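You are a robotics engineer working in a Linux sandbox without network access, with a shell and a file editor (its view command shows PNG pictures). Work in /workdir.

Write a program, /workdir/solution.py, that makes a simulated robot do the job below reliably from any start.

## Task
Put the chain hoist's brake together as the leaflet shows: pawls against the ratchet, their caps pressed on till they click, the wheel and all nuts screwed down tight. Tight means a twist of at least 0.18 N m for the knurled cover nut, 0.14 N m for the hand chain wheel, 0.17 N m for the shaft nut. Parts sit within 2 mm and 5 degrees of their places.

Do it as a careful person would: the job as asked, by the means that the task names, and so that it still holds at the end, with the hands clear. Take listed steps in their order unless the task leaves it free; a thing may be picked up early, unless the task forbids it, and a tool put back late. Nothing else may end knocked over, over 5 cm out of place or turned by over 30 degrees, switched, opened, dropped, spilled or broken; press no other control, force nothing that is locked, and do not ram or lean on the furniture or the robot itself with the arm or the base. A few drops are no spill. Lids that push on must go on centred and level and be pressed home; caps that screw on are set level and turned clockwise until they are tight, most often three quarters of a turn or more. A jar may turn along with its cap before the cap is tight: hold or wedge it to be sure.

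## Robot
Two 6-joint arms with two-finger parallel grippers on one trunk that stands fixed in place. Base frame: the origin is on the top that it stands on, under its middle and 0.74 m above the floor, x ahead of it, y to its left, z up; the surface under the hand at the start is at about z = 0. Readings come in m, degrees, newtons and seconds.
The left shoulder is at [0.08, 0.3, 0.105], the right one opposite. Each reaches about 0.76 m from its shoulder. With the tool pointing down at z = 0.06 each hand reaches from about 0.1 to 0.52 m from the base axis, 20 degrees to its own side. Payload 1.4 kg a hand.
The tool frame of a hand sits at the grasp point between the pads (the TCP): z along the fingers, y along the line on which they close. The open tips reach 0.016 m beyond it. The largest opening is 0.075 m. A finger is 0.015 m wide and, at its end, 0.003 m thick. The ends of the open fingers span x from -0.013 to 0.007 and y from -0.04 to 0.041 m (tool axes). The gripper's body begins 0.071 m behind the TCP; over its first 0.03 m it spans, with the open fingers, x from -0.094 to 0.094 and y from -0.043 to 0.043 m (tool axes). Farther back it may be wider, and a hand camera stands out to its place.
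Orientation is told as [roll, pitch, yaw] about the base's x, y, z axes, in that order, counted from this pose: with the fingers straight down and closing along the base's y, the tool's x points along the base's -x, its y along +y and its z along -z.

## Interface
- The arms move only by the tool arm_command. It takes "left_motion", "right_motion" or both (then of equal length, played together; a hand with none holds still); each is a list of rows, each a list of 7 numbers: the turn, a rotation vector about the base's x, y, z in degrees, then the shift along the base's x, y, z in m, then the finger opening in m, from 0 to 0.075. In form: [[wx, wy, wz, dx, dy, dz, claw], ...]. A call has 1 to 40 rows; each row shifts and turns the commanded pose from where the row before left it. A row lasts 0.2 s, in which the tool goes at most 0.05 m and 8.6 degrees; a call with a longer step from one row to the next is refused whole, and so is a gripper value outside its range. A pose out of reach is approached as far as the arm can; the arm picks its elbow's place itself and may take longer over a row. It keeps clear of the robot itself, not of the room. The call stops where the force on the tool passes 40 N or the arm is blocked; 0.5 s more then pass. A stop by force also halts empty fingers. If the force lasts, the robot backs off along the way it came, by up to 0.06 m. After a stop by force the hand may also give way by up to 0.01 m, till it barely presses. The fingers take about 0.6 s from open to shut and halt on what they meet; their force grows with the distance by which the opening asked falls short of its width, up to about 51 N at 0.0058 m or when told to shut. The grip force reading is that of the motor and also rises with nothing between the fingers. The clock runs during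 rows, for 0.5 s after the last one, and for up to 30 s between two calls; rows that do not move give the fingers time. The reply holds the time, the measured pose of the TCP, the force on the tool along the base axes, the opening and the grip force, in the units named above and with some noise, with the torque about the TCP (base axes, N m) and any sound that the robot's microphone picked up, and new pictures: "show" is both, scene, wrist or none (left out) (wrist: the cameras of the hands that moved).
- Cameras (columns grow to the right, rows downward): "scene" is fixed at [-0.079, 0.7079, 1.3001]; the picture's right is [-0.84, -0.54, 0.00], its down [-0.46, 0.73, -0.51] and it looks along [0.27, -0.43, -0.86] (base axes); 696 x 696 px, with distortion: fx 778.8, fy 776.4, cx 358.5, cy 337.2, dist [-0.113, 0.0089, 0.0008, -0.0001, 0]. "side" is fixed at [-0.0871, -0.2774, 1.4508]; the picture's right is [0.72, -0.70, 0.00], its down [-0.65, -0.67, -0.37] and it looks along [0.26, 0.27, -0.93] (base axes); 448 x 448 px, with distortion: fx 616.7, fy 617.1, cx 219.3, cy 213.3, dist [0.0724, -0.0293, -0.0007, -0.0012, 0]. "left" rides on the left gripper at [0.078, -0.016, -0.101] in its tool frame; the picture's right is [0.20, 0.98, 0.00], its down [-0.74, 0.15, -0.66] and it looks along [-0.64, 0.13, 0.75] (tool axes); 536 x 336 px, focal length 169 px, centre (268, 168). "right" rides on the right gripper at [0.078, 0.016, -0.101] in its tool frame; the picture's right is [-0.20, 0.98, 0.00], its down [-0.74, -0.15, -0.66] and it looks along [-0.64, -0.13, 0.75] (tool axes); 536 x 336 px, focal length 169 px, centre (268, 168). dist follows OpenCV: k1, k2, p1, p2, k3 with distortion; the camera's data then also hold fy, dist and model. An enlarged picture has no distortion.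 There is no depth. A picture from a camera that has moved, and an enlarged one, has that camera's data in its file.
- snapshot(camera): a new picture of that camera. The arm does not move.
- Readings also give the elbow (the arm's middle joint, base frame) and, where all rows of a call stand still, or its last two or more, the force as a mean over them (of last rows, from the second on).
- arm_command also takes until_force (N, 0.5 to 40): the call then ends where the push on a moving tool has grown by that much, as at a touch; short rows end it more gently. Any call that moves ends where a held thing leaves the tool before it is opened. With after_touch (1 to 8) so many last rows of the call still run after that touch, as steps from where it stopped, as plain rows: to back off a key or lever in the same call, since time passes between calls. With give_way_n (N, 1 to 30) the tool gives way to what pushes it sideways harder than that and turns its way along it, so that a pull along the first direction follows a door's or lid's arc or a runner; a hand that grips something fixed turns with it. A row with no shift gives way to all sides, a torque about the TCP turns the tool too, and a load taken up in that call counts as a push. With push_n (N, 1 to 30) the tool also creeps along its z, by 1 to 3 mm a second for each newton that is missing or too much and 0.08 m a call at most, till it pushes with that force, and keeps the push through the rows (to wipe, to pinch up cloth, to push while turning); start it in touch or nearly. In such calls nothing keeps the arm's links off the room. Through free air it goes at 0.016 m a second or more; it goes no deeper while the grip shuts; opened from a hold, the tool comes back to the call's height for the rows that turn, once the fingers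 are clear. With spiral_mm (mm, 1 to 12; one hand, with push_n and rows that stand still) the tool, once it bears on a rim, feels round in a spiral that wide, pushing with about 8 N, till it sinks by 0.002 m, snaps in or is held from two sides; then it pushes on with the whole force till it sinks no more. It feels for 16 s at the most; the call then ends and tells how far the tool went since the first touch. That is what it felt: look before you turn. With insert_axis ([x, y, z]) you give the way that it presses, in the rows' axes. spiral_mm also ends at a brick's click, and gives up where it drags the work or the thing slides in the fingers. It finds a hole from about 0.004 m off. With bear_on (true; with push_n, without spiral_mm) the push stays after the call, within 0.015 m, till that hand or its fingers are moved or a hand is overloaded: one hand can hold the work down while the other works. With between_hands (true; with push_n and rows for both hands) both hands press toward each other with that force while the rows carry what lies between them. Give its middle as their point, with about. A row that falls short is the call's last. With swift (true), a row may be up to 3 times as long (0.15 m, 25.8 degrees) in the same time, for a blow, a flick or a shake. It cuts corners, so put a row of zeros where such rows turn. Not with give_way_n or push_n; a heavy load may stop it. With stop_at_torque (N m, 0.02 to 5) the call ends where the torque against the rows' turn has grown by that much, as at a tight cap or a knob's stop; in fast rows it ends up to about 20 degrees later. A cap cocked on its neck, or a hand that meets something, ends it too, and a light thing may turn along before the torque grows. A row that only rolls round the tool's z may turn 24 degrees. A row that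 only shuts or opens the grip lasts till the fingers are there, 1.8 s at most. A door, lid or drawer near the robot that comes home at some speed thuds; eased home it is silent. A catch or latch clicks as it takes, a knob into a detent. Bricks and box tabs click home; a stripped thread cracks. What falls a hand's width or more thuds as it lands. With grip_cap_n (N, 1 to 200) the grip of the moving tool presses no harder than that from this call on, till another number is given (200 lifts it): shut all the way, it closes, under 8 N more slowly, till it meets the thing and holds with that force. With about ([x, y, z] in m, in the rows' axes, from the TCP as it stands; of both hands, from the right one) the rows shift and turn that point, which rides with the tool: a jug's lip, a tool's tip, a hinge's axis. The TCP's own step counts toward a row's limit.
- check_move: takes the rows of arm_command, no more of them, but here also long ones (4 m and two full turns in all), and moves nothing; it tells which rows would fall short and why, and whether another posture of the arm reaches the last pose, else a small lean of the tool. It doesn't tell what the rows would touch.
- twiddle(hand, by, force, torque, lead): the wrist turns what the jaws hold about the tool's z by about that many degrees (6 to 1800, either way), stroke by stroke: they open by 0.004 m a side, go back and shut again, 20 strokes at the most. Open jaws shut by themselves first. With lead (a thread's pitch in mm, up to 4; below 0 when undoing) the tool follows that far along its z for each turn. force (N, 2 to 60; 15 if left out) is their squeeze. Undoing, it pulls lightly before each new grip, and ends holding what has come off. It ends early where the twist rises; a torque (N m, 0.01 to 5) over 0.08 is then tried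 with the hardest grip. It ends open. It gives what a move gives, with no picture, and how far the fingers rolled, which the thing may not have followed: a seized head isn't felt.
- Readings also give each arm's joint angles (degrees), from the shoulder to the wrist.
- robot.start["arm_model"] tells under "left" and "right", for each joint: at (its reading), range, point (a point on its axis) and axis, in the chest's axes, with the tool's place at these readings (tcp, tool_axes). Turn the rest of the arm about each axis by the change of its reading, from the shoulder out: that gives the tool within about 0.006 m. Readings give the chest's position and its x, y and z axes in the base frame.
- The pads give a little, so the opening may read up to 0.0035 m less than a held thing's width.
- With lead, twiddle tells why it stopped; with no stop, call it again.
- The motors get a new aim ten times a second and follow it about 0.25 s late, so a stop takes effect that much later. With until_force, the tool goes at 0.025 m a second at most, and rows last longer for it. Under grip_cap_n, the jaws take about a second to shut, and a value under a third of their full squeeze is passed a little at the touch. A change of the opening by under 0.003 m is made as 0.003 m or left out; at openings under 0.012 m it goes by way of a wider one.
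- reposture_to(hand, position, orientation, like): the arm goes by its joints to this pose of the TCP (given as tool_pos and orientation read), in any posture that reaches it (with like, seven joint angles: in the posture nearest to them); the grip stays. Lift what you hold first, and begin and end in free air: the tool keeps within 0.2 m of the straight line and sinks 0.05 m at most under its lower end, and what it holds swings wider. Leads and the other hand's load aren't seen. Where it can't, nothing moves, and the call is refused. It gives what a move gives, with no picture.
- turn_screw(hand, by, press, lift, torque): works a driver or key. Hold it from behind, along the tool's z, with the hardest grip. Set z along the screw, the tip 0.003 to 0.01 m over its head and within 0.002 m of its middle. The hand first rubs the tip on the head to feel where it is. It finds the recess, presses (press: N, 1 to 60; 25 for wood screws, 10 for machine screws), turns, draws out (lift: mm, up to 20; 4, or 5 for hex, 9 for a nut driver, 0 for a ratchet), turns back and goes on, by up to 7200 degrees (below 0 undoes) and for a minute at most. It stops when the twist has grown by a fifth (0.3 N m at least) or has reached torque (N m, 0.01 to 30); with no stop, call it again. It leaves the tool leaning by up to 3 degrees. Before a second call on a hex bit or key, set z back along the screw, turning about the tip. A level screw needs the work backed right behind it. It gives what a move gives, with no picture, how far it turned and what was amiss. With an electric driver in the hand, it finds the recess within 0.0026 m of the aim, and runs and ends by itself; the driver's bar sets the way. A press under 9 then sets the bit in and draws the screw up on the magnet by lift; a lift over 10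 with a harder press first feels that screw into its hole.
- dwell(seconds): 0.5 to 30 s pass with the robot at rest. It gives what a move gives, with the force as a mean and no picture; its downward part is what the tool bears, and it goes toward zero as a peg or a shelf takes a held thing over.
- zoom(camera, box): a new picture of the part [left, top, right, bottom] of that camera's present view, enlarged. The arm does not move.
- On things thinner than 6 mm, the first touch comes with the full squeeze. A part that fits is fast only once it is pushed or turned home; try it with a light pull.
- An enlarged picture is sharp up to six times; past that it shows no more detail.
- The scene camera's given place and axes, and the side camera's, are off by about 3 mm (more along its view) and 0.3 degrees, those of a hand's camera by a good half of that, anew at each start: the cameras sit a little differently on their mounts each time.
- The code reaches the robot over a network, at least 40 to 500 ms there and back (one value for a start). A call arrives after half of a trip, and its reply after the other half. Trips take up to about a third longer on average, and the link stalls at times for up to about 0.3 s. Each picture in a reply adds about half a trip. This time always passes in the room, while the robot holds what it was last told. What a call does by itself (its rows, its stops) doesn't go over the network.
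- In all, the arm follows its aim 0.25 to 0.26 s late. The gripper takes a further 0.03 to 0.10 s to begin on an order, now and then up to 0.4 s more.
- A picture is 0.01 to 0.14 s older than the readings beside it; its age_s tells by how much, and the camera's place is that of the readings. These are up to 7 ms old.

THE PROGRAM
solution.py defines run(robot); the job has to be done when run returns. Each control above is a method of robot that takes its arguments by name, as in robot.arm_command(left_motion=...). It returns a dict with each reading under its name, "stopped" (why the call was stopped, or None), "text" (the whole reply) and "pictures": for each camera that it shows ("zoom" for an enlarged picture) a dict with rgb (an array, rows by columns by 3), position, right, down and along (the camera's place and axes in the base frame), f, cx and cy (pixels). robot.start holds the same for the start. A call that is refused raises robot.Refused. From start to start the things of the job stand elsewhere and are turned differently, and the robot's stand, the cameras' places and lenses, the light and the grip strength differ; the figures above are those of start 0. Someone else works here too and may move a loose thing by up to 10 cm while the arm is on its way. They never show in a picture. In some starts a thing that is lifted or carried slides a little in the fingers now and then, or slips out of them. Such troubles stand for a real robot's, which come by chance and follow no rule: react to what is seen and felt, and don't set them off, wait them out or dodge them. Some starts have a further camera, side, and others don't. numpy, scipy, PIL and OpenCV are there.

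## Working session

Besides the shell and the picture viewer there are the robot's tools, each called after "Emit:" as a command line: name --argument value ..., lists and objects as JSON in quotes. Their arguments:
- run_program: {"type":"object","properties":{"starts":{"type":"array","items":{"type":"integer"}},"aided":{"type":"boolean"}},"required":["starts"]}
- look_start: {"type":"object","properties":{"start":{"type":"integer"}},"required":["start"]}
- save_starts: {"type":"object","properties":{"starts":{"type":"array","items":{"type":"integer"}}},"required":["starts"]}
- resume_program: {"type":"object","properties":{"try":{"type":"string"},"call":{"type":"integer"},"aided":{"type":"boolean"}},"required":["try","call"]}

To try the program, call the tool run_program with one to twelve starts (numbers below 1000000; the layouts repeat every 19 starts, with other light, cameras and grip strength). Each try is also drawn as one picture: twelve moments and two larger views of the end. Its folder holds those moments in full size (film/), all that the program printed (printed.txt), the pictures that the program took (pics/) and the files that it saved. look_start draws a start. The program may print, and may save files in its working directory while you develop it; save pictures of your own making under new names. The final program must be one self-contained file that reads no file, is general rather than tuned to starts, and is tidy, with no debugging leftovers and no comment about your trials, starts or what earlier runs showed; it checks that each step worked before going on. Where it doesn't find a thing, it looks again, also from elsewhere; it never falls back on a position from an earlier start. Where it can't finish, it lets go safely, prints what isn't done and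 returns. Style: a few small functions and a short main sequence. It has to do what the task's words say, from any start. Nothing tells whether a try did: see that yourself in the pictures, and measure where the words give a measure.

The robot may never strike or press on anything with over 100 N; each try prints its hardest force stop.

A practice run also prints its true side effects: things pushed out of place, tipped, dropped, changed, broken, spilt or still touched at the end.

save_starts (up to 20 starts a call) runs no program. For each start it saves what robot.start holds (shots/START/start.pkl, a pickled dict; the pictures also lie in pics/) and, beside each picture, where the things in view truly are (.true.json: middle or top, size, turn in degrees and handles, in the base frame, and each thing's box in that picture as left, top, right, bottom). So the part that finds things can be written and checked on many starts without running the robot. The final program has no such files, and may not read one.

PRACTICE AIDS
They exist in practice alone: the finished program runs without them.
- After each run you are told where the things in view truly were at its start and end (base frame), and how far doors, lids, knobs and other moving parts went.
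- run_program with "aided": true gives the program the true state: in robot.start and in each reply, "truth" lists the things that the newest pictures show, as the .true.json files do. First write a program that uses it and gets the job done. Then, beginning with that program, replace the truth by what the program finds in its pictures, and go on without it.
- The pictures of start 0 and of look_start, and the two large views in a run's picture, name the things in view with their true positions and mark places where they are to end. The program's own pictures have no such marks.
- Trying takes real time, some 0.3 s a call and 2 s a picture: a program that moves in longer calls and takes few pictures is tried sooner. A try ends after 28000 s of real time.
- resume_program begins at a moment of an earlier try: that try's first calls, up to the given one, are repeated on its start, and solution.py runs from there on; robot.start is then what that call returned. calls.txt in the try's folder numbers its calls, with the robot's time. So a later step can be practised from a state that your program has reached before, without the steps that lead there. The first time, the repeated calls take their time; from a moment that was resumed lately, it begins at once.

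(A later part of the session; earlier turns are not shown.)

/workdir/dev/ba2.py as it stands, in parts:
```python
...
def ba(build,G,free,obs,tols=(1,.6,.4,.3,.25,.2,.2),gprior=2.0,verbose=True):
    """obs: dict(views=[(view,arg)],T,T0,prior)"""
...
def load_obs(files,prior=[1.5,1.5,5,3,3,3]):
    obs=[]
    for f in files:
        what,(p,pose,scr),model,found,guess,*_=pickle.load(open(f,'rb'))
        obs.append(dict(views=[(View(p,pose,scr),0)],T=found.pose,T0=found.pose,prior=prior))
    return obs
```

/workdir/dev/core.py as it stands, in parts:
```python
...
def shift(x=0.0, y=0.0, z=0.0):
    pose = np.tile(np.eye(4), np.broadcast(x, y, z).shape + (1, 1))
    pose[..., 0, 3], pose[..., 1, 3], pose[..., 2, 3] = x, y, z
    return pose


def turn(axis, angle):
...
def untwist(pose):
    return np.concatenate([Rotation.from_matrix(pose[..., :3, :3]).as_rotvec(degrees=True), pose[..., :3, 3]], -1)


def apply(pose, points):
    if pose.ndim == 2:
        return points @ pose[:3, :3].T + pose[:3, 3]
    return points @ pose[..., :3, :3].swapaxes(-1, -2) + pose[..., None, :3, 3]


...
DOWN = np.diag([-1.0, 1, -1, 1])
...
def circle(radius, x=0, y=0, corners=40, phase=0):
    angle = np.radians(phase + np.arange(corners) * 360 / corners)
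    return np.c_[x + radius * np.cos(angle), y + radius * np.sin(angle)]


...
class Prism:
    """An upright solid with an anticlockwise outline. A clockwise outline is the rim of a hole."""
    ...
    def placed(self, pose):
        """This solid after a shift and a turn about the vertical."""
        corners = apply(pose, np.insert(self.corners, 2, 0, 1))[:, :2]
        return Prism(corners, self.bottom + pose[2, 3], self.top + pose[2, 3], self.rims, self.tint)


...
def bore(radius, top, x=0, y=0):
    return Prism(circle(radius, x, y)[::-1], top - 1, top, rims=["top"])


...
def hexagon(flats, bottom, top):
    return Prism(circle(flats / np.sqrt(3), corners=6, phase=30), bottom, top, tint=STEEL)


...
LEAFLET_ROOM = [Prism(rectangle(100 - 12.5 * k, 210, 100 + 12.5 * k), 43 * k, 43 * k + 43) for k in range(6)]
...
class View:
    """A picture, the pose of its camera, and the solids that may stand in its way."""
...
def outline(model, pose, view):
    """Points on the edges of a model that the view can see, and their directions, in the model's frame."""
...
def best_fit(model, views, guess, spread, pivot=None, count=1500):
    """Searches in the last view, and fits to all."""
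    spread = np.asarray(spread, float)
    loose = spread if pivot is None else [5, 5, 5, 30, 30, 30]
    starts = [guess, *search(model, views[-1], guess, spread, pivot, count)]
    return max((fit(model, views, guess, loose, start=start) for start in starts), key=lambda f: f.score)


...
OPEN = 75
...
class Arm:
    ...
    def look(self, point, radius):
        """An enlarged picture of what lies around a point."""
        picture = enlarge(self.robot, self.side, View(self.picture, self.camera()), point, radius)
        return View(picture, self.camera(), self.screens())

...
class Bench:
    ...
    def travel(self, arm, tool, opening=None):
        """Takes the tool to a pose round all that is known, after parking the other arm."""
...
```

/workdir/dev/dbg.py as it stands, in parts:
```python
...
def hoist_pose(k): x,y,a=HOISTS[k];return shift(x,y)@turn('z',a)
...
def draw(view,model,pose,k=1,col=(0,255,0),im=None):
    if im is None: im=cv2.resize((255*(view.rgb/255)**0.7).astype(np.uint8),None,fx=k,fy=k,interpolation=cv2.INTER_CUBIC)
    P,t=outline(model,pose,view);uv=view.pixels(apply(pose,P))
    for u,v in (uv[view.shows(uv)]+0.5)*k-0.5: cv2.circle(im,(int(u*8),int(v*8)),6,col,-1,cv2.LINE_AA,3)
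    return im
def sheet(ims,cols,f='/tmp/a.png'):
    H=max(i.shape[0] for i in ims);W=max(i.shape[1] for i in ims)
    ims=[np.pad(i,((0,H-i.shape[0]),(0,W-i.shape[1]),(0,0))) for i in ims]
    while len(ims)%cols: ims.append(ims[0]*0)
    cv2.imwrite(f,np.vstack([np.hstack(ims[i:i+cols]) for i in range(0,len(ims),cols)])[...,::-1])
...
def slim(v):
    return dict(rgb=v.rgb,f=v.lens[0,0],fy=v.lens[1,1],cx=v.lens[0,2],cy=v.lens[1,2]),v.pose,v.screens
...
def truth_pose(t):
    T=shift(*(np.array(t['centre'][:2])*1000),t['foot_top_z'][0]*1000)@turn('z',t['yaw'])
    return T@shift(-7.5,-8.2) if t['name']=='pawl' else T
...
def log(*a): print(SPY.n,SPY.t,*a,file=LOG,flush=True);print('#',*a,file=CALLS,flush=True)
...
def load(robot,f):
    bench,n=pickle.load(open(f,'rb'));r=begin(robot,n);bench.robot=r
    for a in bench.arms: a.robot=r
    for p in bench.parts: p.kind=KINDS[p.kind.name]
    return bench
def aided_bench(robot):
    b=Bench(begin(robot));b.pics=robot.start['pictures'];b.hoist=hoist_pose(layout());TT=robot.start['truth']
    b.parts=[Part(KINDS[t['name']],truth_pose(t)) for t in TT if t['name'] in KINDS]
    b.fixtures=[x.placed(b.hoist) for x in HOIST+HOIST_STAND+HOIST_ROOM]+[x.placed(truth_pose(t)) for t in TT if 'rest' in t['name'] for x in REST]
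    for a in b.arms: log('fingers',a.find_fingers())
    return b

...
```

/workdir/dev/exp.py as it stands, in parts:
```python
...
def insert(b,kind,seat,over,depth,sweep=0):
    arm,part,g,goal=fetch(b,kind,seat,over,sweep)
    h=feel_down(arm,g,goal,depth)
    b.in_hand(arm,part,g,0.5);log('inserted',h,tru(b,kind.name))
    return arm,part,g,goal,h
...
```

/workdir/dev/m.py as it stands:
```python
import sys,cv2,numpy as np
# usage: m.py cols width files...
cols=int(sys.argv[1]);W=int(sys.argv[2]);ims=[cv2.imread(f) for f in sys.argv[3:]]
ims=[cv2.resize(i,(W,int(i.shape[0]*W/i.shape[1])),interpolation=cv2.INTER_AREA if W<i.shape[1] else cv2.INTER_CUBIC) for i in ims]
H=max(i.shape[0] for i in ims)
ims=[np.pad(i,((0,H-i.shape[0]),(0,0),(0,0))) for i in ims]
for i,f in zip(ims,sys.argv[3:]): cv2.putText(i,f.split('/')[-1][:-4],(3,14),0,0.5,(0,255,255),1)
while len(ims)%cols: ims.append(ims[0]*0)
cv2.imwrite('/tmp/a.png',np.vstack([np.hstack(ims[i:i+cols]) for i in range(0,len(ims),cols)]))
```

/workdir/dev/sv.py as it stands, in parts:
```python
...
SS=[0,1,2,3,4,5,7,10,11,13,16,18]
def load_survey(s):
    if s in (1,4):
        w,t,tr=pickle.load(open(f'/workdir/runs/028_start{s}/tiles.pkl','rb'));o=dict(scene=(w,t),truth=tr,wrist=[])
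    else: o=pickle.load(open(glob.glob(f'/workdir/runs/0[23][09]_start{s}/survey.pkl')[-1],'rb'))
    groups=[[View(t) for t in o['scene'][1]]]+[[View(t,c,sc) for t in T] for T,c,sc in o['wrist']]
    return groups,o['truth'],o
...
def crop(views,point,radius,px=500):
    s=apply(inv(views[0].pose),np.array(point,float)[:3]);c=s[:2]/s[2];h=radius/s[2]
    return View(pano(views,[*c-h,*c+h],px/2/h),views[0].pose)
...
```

View /tmp/a.png

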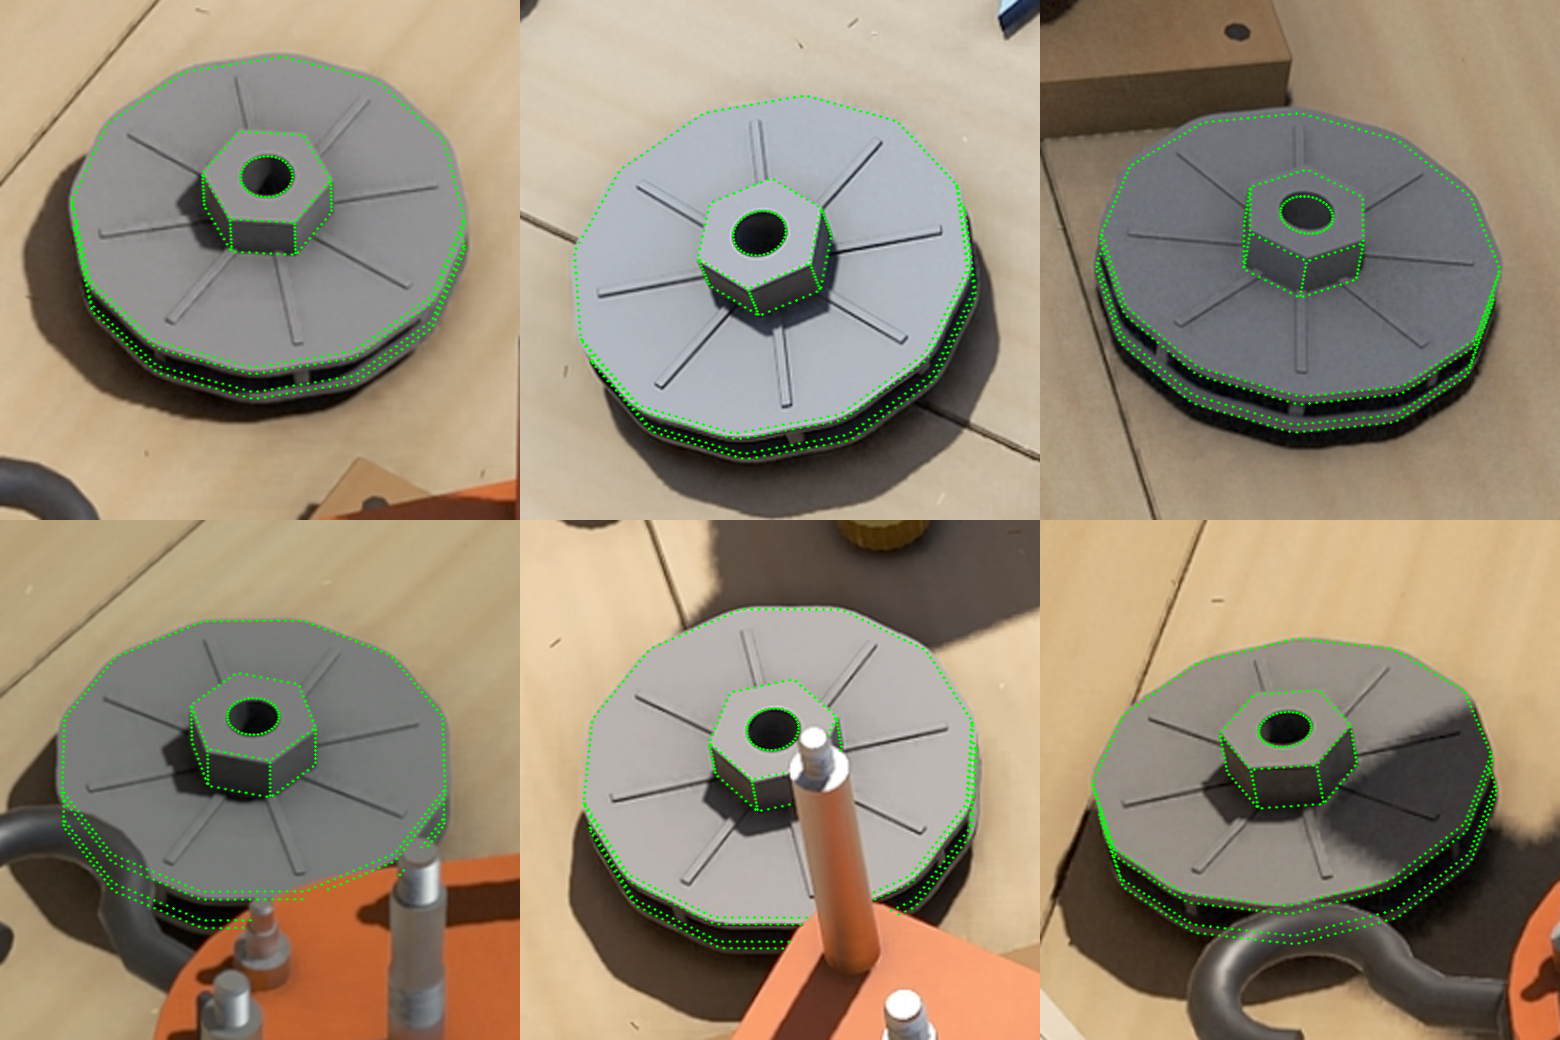

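```bash
cd /workdir; cat dev/ba2.py; grep -n -B3 DONE runs/028_start4/dev.txt | grep -e sight -e DONE | cut -c1-130
```

```text
from dbg import *
def eqs(models,pose,view,tol,eps):
    e=edge_equations(models[0],pose,view,tol)
    if e is None: return None
    P,t=outline(models[0],pose,view);ins=view.shows(view.pixels(apply(pose,P)))
    F=[]
    for m in models[1:]:
        P2,_=outline(m,pose,view)
        D=(P2-P)[ins]/eps if P2.shape==P.shape else 0*P[ins]
        D[np.abs(D).max(1)>20]=0
        F.append((D*e[0][:,3:]).sum(1))
    return (np.array(F).T,*e)
def ba(build,G,free,obs,tols=(1,.6,.4,.3,.25,.2,.2),gprior=2.0,verbose=True):
    """obs: dict(views=[(view,arg)],T,T0,prior)"""
    G=dict(G);G0=dict(G);n=len(free);eps=1e-4
    for tol in tols:
        N=n+6*len(obs);A0=np.zeros((N,N));b0=np.zeros(N);R=[];cache={}
        A0[:n,:n]=np.eye(n)/gprior**2;b0[:n]=[(G0[k]-G[k])/gprior**2 for k in free]
        for j,o in enumerate(obs):
            sl=slice(n+6*j,n+6*j+6)
            A0[sl,sl]=np.diag(1/np.square(o['prior']));b0[sl]=-A0[sl,sl]@untwist(inv(o['T0'])@o['T'])
            for v,arg in o['views']:
                if arg not in cache: cache[arg]=[build(G,arg)]+[build({**G,k:G[k]+eps},arg) for k in free]
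                e=eqs(cache[arg],o['T'],v,tol,eps)
                if e is None: continue
                F=np.zeros((len(e[1]),N));F[:,:n]=e[0];F[:,sl]=e[1];R.append((F,*e[2:]))
        J,at,w,fs=(np.concatenate(c) for c in zip(*R));x=np.zeros(N)
        for _ in range(15):
            p=w*np.exp(-0.5*(at-(J@x)[:,None])**2);tot=p.sum(1);k=fs*tot/(tot+0.3)/4
            A=A0+J.T@(J*k[:,None]);x=np.linalg.solve(A,b0+J.T@(k*(p*at).sum(1)/(tot+1e-9)))
        for i,k in enumerate(free): G[k]+=x[i]
        for j,o in enumerate(obs): o['T']=o['T']@twist(x[n+6*j:n+6*j+6])
    sd=np.sqrt(np.diag(inv(A)))[:n]
    if verbose: print(round(p.max(1)@fs/fs.sum(),3),' '.join(f'{k}={G[k]:.2f}({s:.2f})' for k,s in zip(free,sd)))
    return G
def load_obs(files,prior=[1.5,1.5,5,3,3,3]):
    obs=[]
    for f in files:
        what,(p,pose,scr),model,found,guess,*_=pickle.load(open(f,'rb'))
        obs.append(dict(views=[(View(p,pose,scr),0)],T=found.pose,T0=found.pose,prior=prior))
    return obs
55-97 112.2 sight right 0.81 [ 0.21  0.3   0.03  0.25 -0.09 -0.03] [ 359.82 -150.2    84.97]
56:97 112.2 DONE 0 brake hub [([0.36, -0.15, 0.094], -109.0, 0, [0.085, 0.103])]
96-166 215.2 sight right 0.8 [ 0.04 -0.11 -0.41 -0.69 -0.24  0.31] [ 360.13 -149.28   91.31]
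97:166 215.2 DONE 1 friction disc [([0.361, -0.149, 0.093], -113.0, 0, [0.091, 0.094])]
122-206 256.5 sight right 0.65 [ 0.13  0.17 -0.04  0.49 -0.1  -1.85] [ 359.74 -150.42   92.15]
123:206 256.5 DONE 2 bronze bush [([0.36, -0.15, 0.097], -109.0, 0, [0.094, 0.1])]
146-250 302.6 sight right 0.68 [ 0.31  0.25 -7.8  -0.29 -0.71  0.48] [ 359.53 -149.39   94.48]
147:250 302.6 DONE 3 ratchet ring [([0.36, -0.149, 0.097], -113.0, 0, [0.094, 0.1])]
177-319 381.9 sight right 0.74 [ 0.04 -0.07  0.03 -0.46 -0.37  0.33] [ 359.91 -149.41  100.33]
178:319 381.9 DONE 4 friction disc [([0.36, -0.149, 0.102], -120.0, 0, [0.1, 0.103]), ([0.361, -0.149, 0.093], -113.0, 0, [0.091, 
209-395 483.4 sight right 0.58 [-0.74  1.26  3.3   0.06  0.46  0.74] [ 406.53 -149.96   93.74]
210:395 483.4 DONE 5 pawl [([0.398, -0.143, 0.097], 91.0, 7, [0.09, 0.103])]
229-440 552.9 sight left 0.54 [ 0.06  0.76  3.17  0.23 -0.02  1.05] [ 312.99 -150.23   94.05]
230:440 552.9 DONE 6 pawl [([0.322, -0.156, 0.097], -84.0, 7, [0.09, 0.103]), ([0.398, -0.143, 0.097], 91.0, 7, [0.09, 0.103])]
250-489 624.0 sight right 0.72 [-0.23 -0.12 -0.02  0.08  0.05  0.36] [ 407.04 -150.09  101.36]
251:489 624.0 DONE 7 pawl cap [([0.407, -0.15, 0.107], -100.0, 0, [0.102, 0.113])]
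268-530 667.6 sight right 0.67 [-0.33  0.05 -0.01 -0.02 -0.07  0.11] [ 312.93 -150.02  101.11]
269:530 667.6 DONE 8 pawl cap [([0.313, -0.15, 0.107], -59.0, 0, [0.102, 0.113]), ([0.407, -0.15, 0.107], -100.0, 0, [0.102, 0.113
331-668 934.9 sight right 0.63 [ 0.26  0.15  0.07 -0.43 -2.36  0.77] [ 359.5  -152.35  104.77]
332:668 934.9 DONE 9 hand chain wheel [([0.36, -0.15, 0.123], -1.0, 0, [0.104, 0.143])]
350-707 972.8 sight right 0.83 [ 0.16  0.03 -0.03 -0.17 -0.33 -0.21] [ 359.8  -149.69  143.79]
351:707 972.8 DONE 10 check washer [([0.36, -0.149, 0.146], -129.0, 0, [0.144, 0.148])]
386-822 1204.0 sight right 0.84 [-0.13  0.16 -0.11  0.09  0.21 -0.45] [ 359.8  -150.11  147.55]
387:822 1204.0 DONE 11 shaft nut [([0.36, -0.15, 0.153], -158.0, 0, [0.148, 0.159])]
408-864 1251.3 sight right 0.75 [-0.41  0.03  0.23 -0.41 -0.64 -1.09] [ 359.35 -149.59  145.91]
409:864 1251.3 DONE 12 wheel guard [([0.36, -0.15, 0.156], -90.0, 0, [0.147, 0.164])]
473-1041 1573.2 sight right 0.69 [-0.65 -0.83  0.06 -0.68  0.23 -0.43] [360.41 -80.59 163.57]
474:1041 1573.2 DONE 13 knurled cover nut [([0.36, -0.08, 0.171], 139.0, 0, [0.164, 0.177])]
528-1203 1872.3 sight right 0.76 [-0.18 -0.51  0.17 -0.42  0.06  1.2 ] [ 360.16 -220.39  165.2 ]
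529:1203 1872.3 DONE 14 knurled cover nut [([0.36, -0.08, 0.171], 141.0, 0, [0.164, 0.177]), ([0.36, -0.22, 0.171], 116.0, 0, [0.1
```

```bash
cd /workdir; ls runs/028_start4 runs/028_start4/film | head -40 | tr '\n' ' '; grep -n -e 'DONE [56]' runs/028_start1/dev.txt | cut -c1-200; grep -rh 'truth pawl [[]' runs/02[4-7]*/dev.txt | cut -c1-100 | tail -8; sed -n 178,230p runs/028_start4/dev.txt | cut -c1-120 | grep -v -e path -e gauge
```

```text
runs/028_start4: calls.txt dev.txt film film.png moves.txt pics printed.txt solution.py tiles.pkl tr  runs/028_start4/film: 00_0s.png 01_48s.png 02_101s.png 03_174s.png 04_277s.png 05_405s.png 06_642s.png 07_807s.png 08_997s.png 09_1234s.png 10_1601s.png 11_1878s.png 196:341 377.9 DONE 5 pawl [([0.398, 0.157, 0.097], 93.0, 7, [0.09, 0.103])]
215:384 418.1 DONE 6 pawl [([0.398, 0.157, 0.097], 93.0, 7, [0.09, 0.103]), ([0.321, 0.143, 0.097], -90.0, 7, [0.09, 0.103])]
319 381.9 DONE 4 friction disc [([0.36, -0.149, 0.102], -120.0, 0, [0.1, 0.103]), ([0.361, -0.149, 0.093], -113.0, 0, [0
320 381.9 FETCH pawl right 4.3 tilt 15
322 388.0 sight right 0.8 [ 0.03  0.11  0.08  1.65 -0.78  0.73] [ 217.46 -332.12    0.73]
328 393.8 sight right 0.8 [ 0.02  0.01  0.33 -0.13 -0.05  0.84] [ 217.45 -332.24    0.84]
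332 398.4 grip right w 15.4 None
333 399.9 TROUBLE the pawl is not in the hand
337 404.6 by_truth [{'name': 'pawl', 'centre': [0.227, -0.332, 0.004], 'size': [0.032, 0.034, 0.008], 'yaw': -106.0, 'ti
338 404.6 FETCH pawl right 4.1 tilt 25
340 407.9 sight right 0.78 [ 0.02  0.14 -0.23  2.83 -0.1  -0.09] [ 220.31 -325.23   -0.09]
346 413.8 sight right 0.82 [ 0.05  0.01  0.41 -0.27  0.37  0.56] [ 220.75 -325.04    0.56]
354 422.6 grip right w 15.3 None
356 423.8 held right 0.88 [ 0.35 -0.85 -4.45 -0.32 -0.05  0.13] [ 218.89 -325.1    27.06]
358 430.4 held right 0.87 [-0.02  0.4  -0.85 -0.58 -0.12  0.31] [ 405.7  -154.64  118.79]
367 438.2 aligned [ 0.18  0.01  0.02  0.53 -0.71 18.66] right w 15.3 None
368 439.5 creep [ 1.12 -1.01 14.65] [3.7, 0.3, 0.7]
369 440.8 creep [ 1.42 -0.54 10.71] [5.1, 0.1, 0.9]
370 442.0 creep [ 1.35 -0.45  7.87] [4.6, 0.3, 2.3]
371 443.0 creep [ 1.42 -0.45  7.14] [4.7, -0.9, 7.4]
374 461.0 held right 0.87 [-0.22  0.56  0.23 -0.15 -0.13  0.06] [ 412.41 -147.91  114.36]
383 468.8 aligned [ 0.01  0.13  0.14 -0.32 -0.92 18.97] right w 15.1 None
384 470.1 creep [-0.52 -0.56 14.68] [4.2, 0.0, 0.7]
385 471.3 creep [-0.15 -1.48 11.88] [2.4, -0.2, 0.8]
386 472.4 creep [-0.46 -0.87  7.77] [4.8, 0.8, 3.7]
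387 473.6 creep [-0.37 -0.79  7.25] [4.0, 0.6, 6.1]
395 483.4 sight right 0.58 [-0.74  1.26  3.3   0.06  0.46  0.74] [ 406.53 -149.96   93.74]
395 483.4 DONE 5 pawl [([0.398, -0.143, 0.097], 91.0, 7, [0.09, 0.103])]
397 491.0 FETCH pawl left 4.1 tilt 35
399 499.6 sight left 0.78 [-0.15  0.2   0.67 -1.6   1.07 -2.36] [ 248.22 -268.07   -2.36]
409 508.4 sight left 0.78 [-0.1   0.09 -0.6   2.69 -1.85  0.83] [ 245.53 -270.68    0.83]
415 514.7 grip left w 16.3 None
417 515.9 held left 0.84 [-0.89 -0.23  2.21 -0.39 -0.16 -0.27] [ 244.83 -270.11   27.2 ]
419 518.2 held left 0.87 [-0.21 -0.19  0.12  0.03 -0.05  0.01] [ 309.38 -153.78  117.99]
427 524.3 aligned [-0.02  0.    0.08  0.31 -0.44 18.99] left w 16.3 None
428 525.7 creep [ 0.1  -0.75 15.9 ] [3.2, -4.3, 1.2]
429 526.7 creep [ 0.1  -1.32 12.11] [3.1, -4.4, 1.2]
430 527.9 creep [-0.   -1.4   8.92] [2.0, -3.3, 0.9]
431 528.9 creep [ 0.25 -0.8   6.02] [0.3, 0.1, -0.9]
432 530.0 creep [ 0.44 -0.67  5.14] [1.0, -1.3, 1.0]
440 552.9 sight left 0.54 [ 0.06  0.76  3.17  0.23 -0.02  1.05] [ 312.99 -150.23   94.05]
440 552.9 DONE 6 pawl [([0.322, -0.156, 0.097], -84.0, 7, [0.09, 0.103]), ([0.398, -0.143, 0.097], 91.0, 7, [0.09, 0.103
```

```bash
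cd /workdir; python3 dev/m.py 3 520 runs/028_start4/tr/{0394_gauge,0395_sight,0440_sight,0489_sight,0529_gauge,0668_sight}.jpg
```

```text
(no output)
```

View /tmp/a.png

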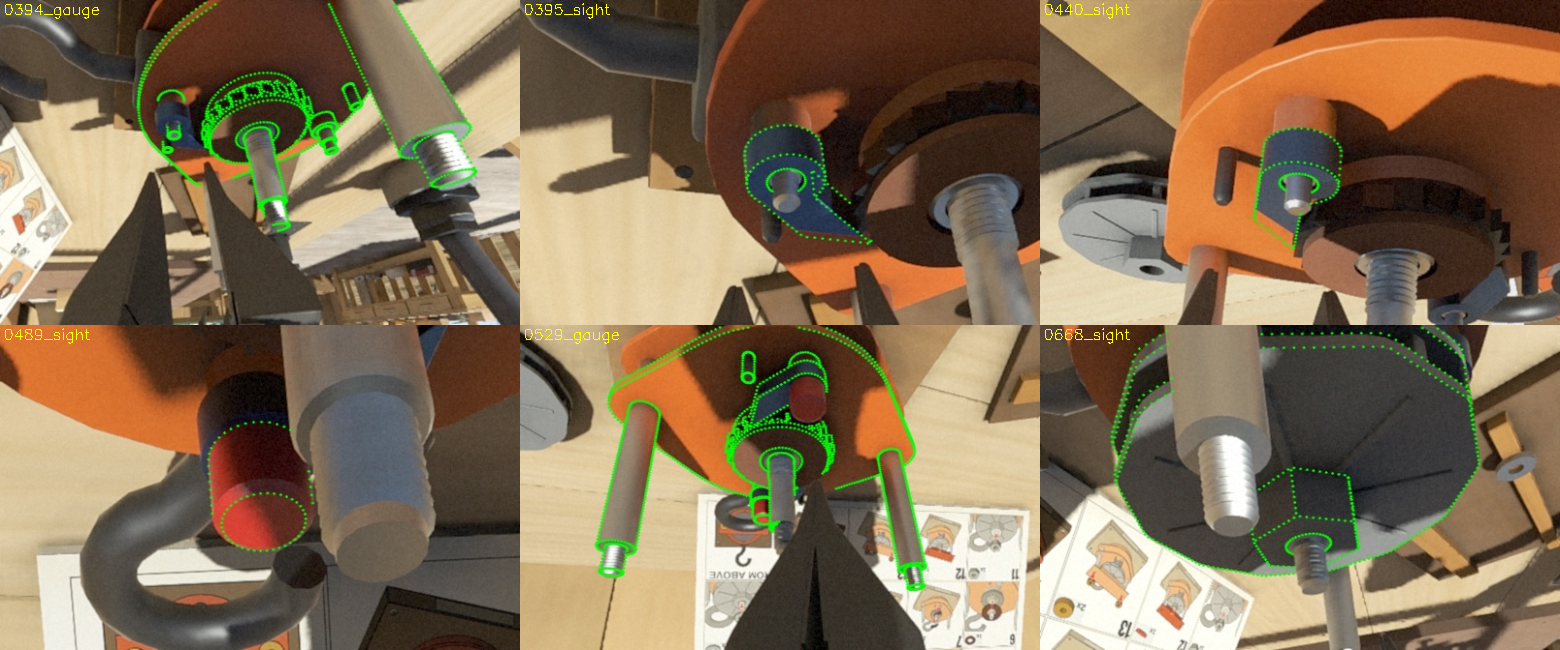

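```bash
cd /workdir; ls start0/pics; grep -l -i -e goal -e 'to end' -e place -r start0 shots/0 2>/dev/null | head; python3 - <<'E'
import json
d=json.load(open('/workdir/shots/0/pics/000_scene.true.json'));print({k:(v if k!='things' else [t for t in v if t['name']=='pawl']) for k,v in d.items()})
E
ls pics | head; cat > /tmp/t.py <<'E'
import sys;sys.path.insert(0,'/workdir/dev')
from sv import *
groups,tr,o=load_survey(18);ims=[]
import glob
print([f for f in glob.glob('/workdir/runs/00[1-6]*/*.png')][:12])
E
python3 /tmp/t.py
```

```text
000_left.json
000_left.png
000_right.json
000_right.png
000_scene.json
000_scene.png
000_side.json
000_side.png
shots/0/pics/000_scene.png
{'time_s': 0.0, 'things': [{'name': 'pawl', 'centre': [0.218, -0.125, 0.004], 'size': [0.032, 0.034, 0.008], 'yaw': -79.0, 'tilt': 0, 'foot_top_z': [0.0, 0.008], 'box': [452, 280, 465, 298]}, {'name': 'pawl', 'centre': [0.311, -0.098, 0.004], 'size': [0.032, 0.034, 0.008], 'yaw': -75.0, 'tilt': 0, 'foot_top_z': [0.0, 0.008], 'box': [404, 268, 418, 287]}]}
['/workdir/runs/005_start1/film.png', '/workdir/runs/002_start0/film.png', '/workdir/runs/004_start1/film.png', '/workdir/runs/006_start1/film.png', '/workdir/runs/003_start17/film.png', '/workdir/runs/004_start0/film.png']
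```

```bash
cd /workdir; for d in runs/00[1-6]*; do echo $d $(ls $d/pics/*.png | wc -l) $(grep -c zoom $d/calls.txt); done; python3 dev/m.py 8 190 $(ls runs/00[1-4]*/pics/*zoom*.png | head -48)
```

```text
runs/002_start0 17 10
runs/003_start17 14 7
runs/004_start0 9 1
runs/004_start1 9 1
runs/005_start1 4 0
runs/006_start1 11 5
```

View /tmp/a.png

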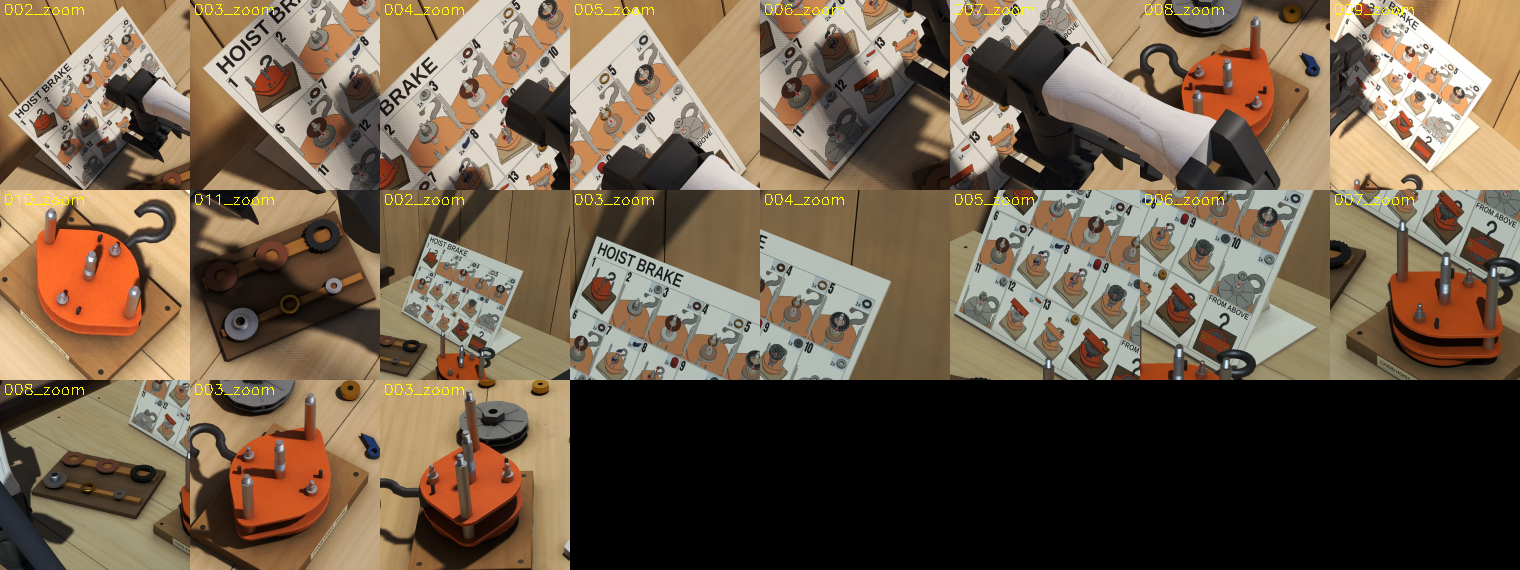

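```bash
cd /workdir; cat > solution.py <<'E'
import sys; sys.path.insert(0,'/workdir/dev')
from dbg import *
def run(robot):
    b=aided_bench(robot);a=b.arms[0];L=shift(484,235)@turn('z',3);out=[]
    b.fixtures+=[x.placed(L) for x in LEAFLET_ROOM]
    for y in (82,0):
        p=apply(L,np.array([66,y,116.]))
        b.travel(a,shift(*p+[-95,0,125])@turn('y',-25)@DOWN,OPEN)
        v=a.look(p,62);out.append(slim(v));cv2.imwrite(f'leaf{y}.png',v.rgb[::-1,::-1,::-1])
    pickle.dump(out,open('leaf.pkl','wb'))
E
```

```text
(no output)
```

Emit:
run_program --starts '[16]' --aided true

```text
start 16: the program ran to its end; ended at 5 s after 6 calls; force stops 0; side effects: none; picture: runs/030_start16/film.png
truly, at the start (base frame, m): brake hub middle [0.257, 0.378, 0.03], turned -75.0 degrees; friction disc middle [0.343, 0.405, 0.023], turned -75.0 degrees; friction disc middle [0.365, 0.322, 0.023], turned -75.0 degrees; bronze bush middle [0.278, 0.301, 0.024], turned -75.0 degrees; ratchet ring middle [0.389, 0.236, 0.024], turned -75.0 degrees; check washer middle [0.297, 0.229, 0.023], turned -75.0 degrees; pawl middle [0.307, -0.156, 0.004], turned -63.0 degrees; pawl middle [0.357, -0.092, 0.004], turned -88.0 degrees; wheel guard middle [0.276, -0.428, 0.009], turned -164.0 degrees; pawl cap middle [0.261, -0.28, 0.006], turned 32.0 degrees; knurled cover nut middle [0.472, -0.24, 0.007], turned -142.0 degrees; pawl cap middle [0.252, -0.197, 0.006], turned -116.0 degrees; knurled cover nut middle [0.307, -0.256, 0.007], turned 152.0 degrees; hand chain wheel middle [0.449, -0.111, 0.02], turned -6.0 degrees; shaft nut middle [0.175, -0.009, 0.006], turned -78.0 degrees; brake parts rest middle [0.322, 0.308, 0.011], turned -75.0 degrees
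truly, at the end (base frame, m): brake hub middle [0.257, 0.378, 0.03], turned -75.0 degrees; friction disc middle [0.343, 0.405, 0.023], turned -75.0 degrees; friction disc middle [0.365, 0.322, 0.023], turned -75.0 degrees; bronze bush middle [0.278, 0.301, 0.024], turned -75.0 degrees; ratchet ring middle [0.389, 0.236, 0.024], turned -75.0 degrees; check washer middle [0.297, 0.229, 0.023], turned -75.0 degrees; pawl middle [0.307, -0.156, 0.004], turned -63.0 degrees; pawl middle [0.357, -0.092, 0.004], turned -88.0 degrees; wheel guard middle [0.276, -0.428, 0.009], turned -164.0 degrees; pawl cap middle [0.261, -0.28, 0.006], turned 32.0 degrees; knurled cover nut middle [0.472, -0.24, 0.007], turned -142.0 degrees; pawl cap middle [0.252, -0.197, 0.006], turned -116.0 degrees; knurled cover nut middle [0.307, -0.256, 0.007], turned 152.0 degrees; hand chain wheel middle [0.449, -0.111, 0.02], turned -6.0 degrees; shaft nut middle [0.175, -0.009, 0.006], turned -78.0 degrees; hoist brake leaflet middle [0.564, 0.239, 0.133], turned -87.0 degrees
```

```bash
cd /workdir; python3 dev/m.py 2 800 runs/030_start16/leaf*.png
```

```text
(no output)
```

View /tmp/a.png

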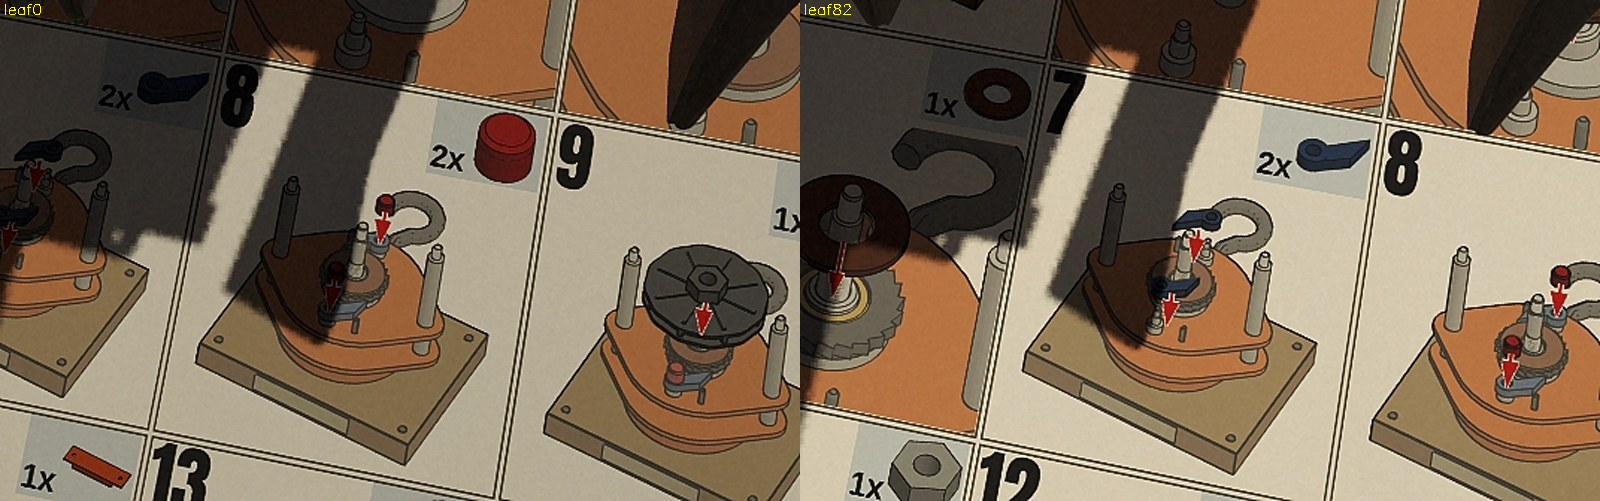

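```bash
cd /workdir; cat > /tmp/t.py <<'E'
import sys;sys.path.insert(0,'/workdir/dev')
from sv import *
from scipy.optimize import least_squares
im=cv2.imread('runs/030_start16/leaf82.png');k=800/536
# panel 8 as seen at the right of leaf82 is cut; use leaf0
im=cv2.imread('runs/030_start16/leaf0.png')[...,::-1].copy()
X=np.array([(0,70,171.6),(0,-70,171.6),(0,0,156.5),(-75,100,23),(-75,-100,23),(75,-100,23),(-75,-100,0),(-75,100,0),(0,-70,85),(75,-100,0)])
U=np.array([(292,180),(436,248),(363,226),(198,344),(408,441),(488,337),(405,464),(196,364),(427,319),(484,359)])/k
def proj(p,X):
    P=np.r_[p,1].reshape(3,4);h=np.c_[X/100,np.ones(len(X))]@P.T;return h[:,:2]/h[:,2:]
p=least_squares(lambda p:(proj(p,X)-U).ravel(),np.r_[np.zeros(11)]).x;print(np.abs(proj(p,X)-U).max())
# refine on dark ink lines
lg=np.log(cv2.GaussianBlur(im.astype(np.float32).sum(2),(0,0),.6)+20);ink=cv2.GaussianBlur(lg,(0,0),1.6)-lg
P=np.r_[p,1].reshape(3,4);C=np.linalg.svd(P)[2][-1];eye=C[:3]/C[3]*100;print(eye)
v=View(dict(rgb=im,f=1,cx=0,cy=0),shift(*eye))
M=HOIST+HOIST_STAND[:1]+[x.placed(shift(z=100)) for x in DISC.model]
Q,_=outline(M,np.eye(4),v)
from scipy.ndimage import map_coordinates
def sc(p,Q): u=proj(p,Q);return map_coordinates(ink,[u[:,1],u[:,0]],order=3)
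p=least_squares(lambda p:np.sqrt(np.clip(.5-sc(p,Q),.01,1)),p,x_scale=np.r_[np.ones(8),.004*np.ones(3)]).x
ims=[]
for yaw in (None,90,94,98):
    z=7;x0,y0=200,168;c=cv2.resize((255*(im[y0:y0+64,x0:x0+72]/255)**.55).astype(np.uint8),None,fx=z,fy=z,interpolation=cv2.INTER_CUBIC)
    if yaw:
        T=turn('z',180)@shift(STUD,0,93)@turn('z',yaw);W=apply(T,outline(PAWL.model,T,v)[0])
        for u in np.vstack([proj(p,W),proj(p,Q[::2])]): cv2.circle(c,tuple(((u-[x0,y0]+.5)*z).astype(int)),1,(0,255,0),-1)
    ims.append(c)
for yaw in range(84,104,2):
    T=turn('z',180)@shift(STUD,0,93)@turn('z',yaw);W=outline(PAWL.model,T,v)[0];W=W[norm(W[:,:2],axis=1)>12];print(yaw,sc(p,apply(T,W)).mean().round(3),end='; ')
sheet(ims,2)
E
python3 /tmp/t.py
```

```text
23.73195740986614
[  32.21 -108.29   58.69]
84 -0.031; 86 0.014; 88 0.008; 90 0.036; 92 -0.013; 94 0.001; 96 0.002; 98 -0.001; 100 -0.001; 102 -0.023; 
```

View /tmp/a.png

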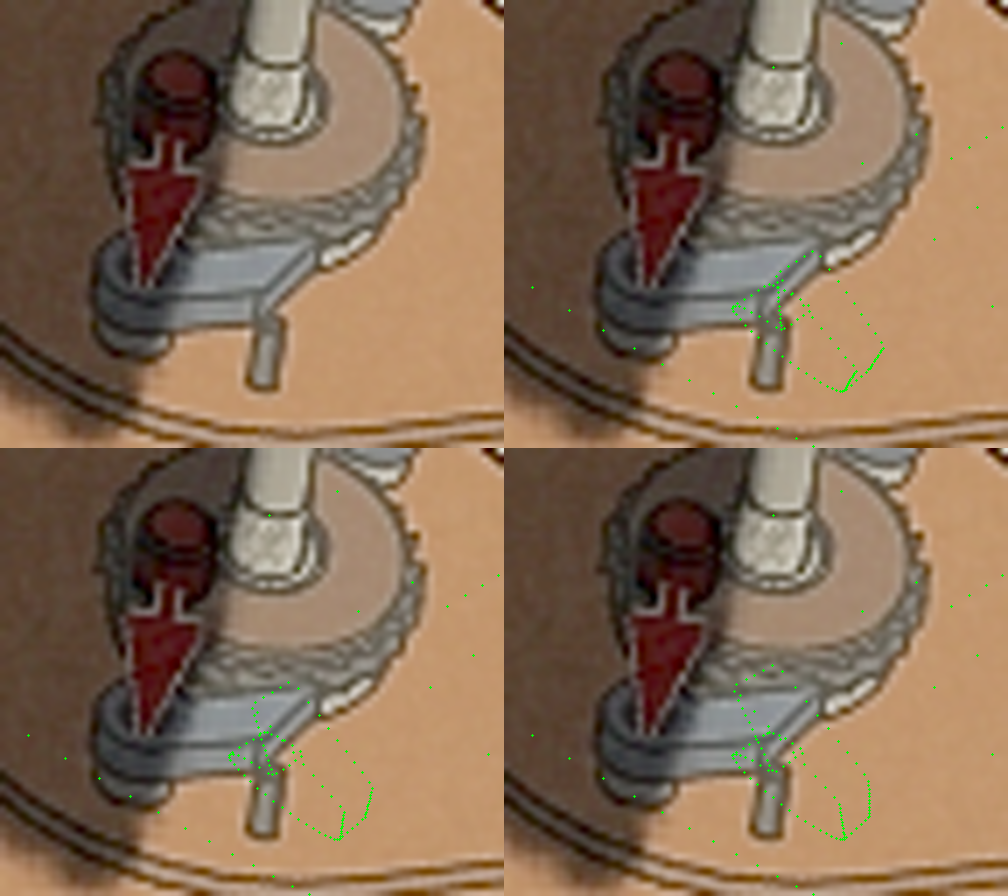

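```bash
cd /workdir; python3 - <<'E'
s=open('/tmp/t.py').read()
s=s.replace("p=least_squares(lambda p:(proj(p,X)-U).ravel(),np.r_[np.zeros(11)]).x","A=np.array([r for x,u in zip(X/100,U) for r in ([*x,1,0,0,0,0,*(-u[0]*x)],[0,0,0,0,*x,1,*(-u[1]*x)])]);p=np.linalg.lstsq(A,U.ravel(),rcond=None)[0]")
open('/tmp/t.py','w').write(s)
E
python3 /tmp/t.py
```

```text
1.3226266371535473
[-9009.73 -3568.3   9119.72]
84 -0.033; 86 0.057; 88 0.156; 90 0.172; 92 0.086; 94 -0.001; 96 -0.02; 98 -0.013; 100 -0.021; 102 -0.027; 
```

View /tmp/a.png

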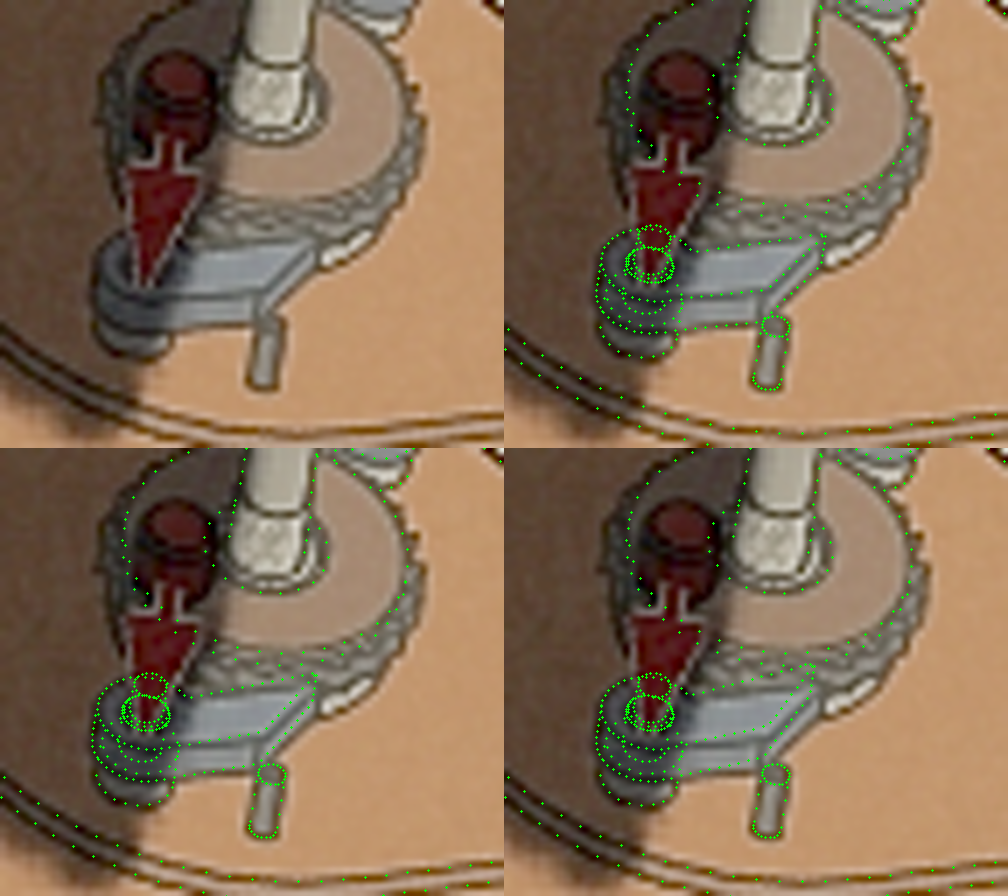

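```bash
cd /workdir; cat > /tmp/t.py <<'E'
import sys;sys.path.insert(0,'/workdir/dev')
from sv import *
from ba2 import *
def files(name):
    out=[]
    for r in glob.glob('/workdir/runs/028_*'):
        cur=None
        for l in open(r+'/dev.txt'):
            w=l.split()
            if w[2] in('FETCH','RELAY'): cur=l
            if w[2] in('sight','held') and name in cur: out.append(f'{r}/tr/{int(w[0]):04d}_{w[2]}.pkl')
    return out
def wheel(G,a): return [hexagon(G['f'],G['t'],39),bore(G['b'],39),Prism(circle(G['R'],corners=12),G['l0'],G['l1']),Prism(circle(G['R'],corners=12),G['u0'],G['t'])]
G=dict(f=29.8,t=25,b=6.95,R=53.8,l0=11,l1=14,u0=22)
obs=[]
for s in SS:
    groups,tr,o=load_survey(s);T=[truth_pose(t) for t in tr if t['name']==WHEEL.name][0]
    v=crop(groups[0],T[:3,3]+[0,0,20],70,280);v.screens=[x.placed(hoist_pose(s)).planes for x in HOIST+HOIST_STAND if x.opaque]
    f=best_fit(wheel(G,0),[v],T,[.1,.1,3,8,8,.5]);obs.append(dict(views=[(v,0)],T=f.pose,T0=f.pose,prior=[.3,.3,3,5,5,5]))
G1=ba(wheel,G,list(G),obs)
w=load_obs(files('wheel ')[:0] or [f for f in files('chain wheel')])
G2=ba(wheel,{**G1},[k for k in G if k!='R'],w)
G3=ba(wheel,G1,list(G),obs+w)
print(files('chain wheel')[-1]);o=w[-1];print(o['T'][:3,3])
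E
python3 /tmp/t.py; cat > /tmp/t2.py <<'E'
import sys;sys.path.insert(0,'/workdir/dev')
from sv import *
for f,tr,side,H in (('4/tr/0395',91,0,4),('4/tr/0440',96,180,4),('1/tr/0341',93,0,1),('1/tr/0384',90,180,1)):
    what,(p,pose,scr),model,found,guess,*_=pickle.load(open(f'/workdir/runs/028_start{f}_sight.pkl','rb'));v=View(p,pose,scr)
    seat=hoist_pose(H)@turn('z',side)@shift(STUD,0,93)@turn('z',90);out=[]
    droop=shift(0,0,4)@turn('z',43)@turn('y',6)@turn('z',-43)@shift(0,0,-4)
    for g,sp in ((seat,[1,1,4,.5,.5,1.5]),(seat,[5,5,4,.5,.5,.7]),(seat@droop,[2,2,4,.5,.5,.7])):
        r=best_fit(PAWL.model,[v],g,sp);out.append((round(r.score,2),untwist(inv(seat)@r.pose).round(1).tolist()))
    print(tr-90,*out[1:])
E
python3 /tmp/t2.py
```

```text
0.64 f=30.32(0.06) t=24.76(0.06) b=7.05(0.04) R=54.23(0.06) l0=10.80(0.08) l1=10.80(0.08) u0=24.75(0.07)
0.553 f=29.90(0.06) t=23.70(0.04) b=6.81(0.06) l0=12.16(0.06) l1=12.16(0.05) u0=23.66(0.05)
0.543 f=30.04(0.05) t=23.95(0.04) b=6.92(0.04) R=54.27(0.06) l0=12.44(0.05) l1=12.43(0.05) u0=23.90(0.04)
/workdir/runs/028_start4/tr/0668_sight.pkl
[ 359.66 -150.73  104.06]
1 (np.float64(0.74), [-3.8, 5.3, 1.7, -0.1, 0.2, 0.2]) (np.float64(0.73), [-4.1, 5.3, 1.5, -0.3, 0.1, 0.4])
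6 (np.float64(0.79), [-3.2, 6.4, 6.3, -0.1, 0.1, 0.3]) (np.float64(0.8), [-3.5, 6.2, 6.3, -0.3, -0.2, 0.5])
3 (np.float64(0.74), [-4.1, 3.5, 3.0, -0.1, 0.1, 0.1]) (np.float64(0.74), [-4.5, 4.1, 3.0, -0.3, -0.1, -0.1])
0 (np.float64(0.8), [-3.7, 5.4, 0.2, 0.0, -0.2, -0.1]) (np.float64(0.8), [-4.0, 5.4, 0.2, -0.2, -0.3, 0.2])
```

```bash
cd /workdir; python3 - <<'E'
s=open('/tmp/t.py').read()
s=s.replace("G['l0'],G['l1']","G['l1']-3,G['l1']").replace("G['u0'],G['t']","G['t']-3,G['t']").replace("l0=11,l1=14,u0=22","l1=13")
s+='''
ims=[draw(o['views'][0][0],wheel(G3,0),o['T']) for o in w[:4]+w[-2:]];sheet(ims,3)
'''
open('/tmp/t.py','w').write(s)
E
python3 /tmp/t.py
```

```text
0.662 f=30.34(0.06) t=24.84(0.05) b=7.06(0.04) R=54.15(0.06) l1=13.51(0.07)
0.566 f=30.37(0.07) t=24.76(0.04) b=7.05(0.07) l1=13.25(0.05)
0.627 f=30.35(0.05) t=24.81(0.04) b=7.05(0.04) R=54.14(0.06) l1=13.39(0.05)
/workdir/runs/028_start4/tr/0668_sight.pkl
[ 359.81 -150.55  103.08]
```

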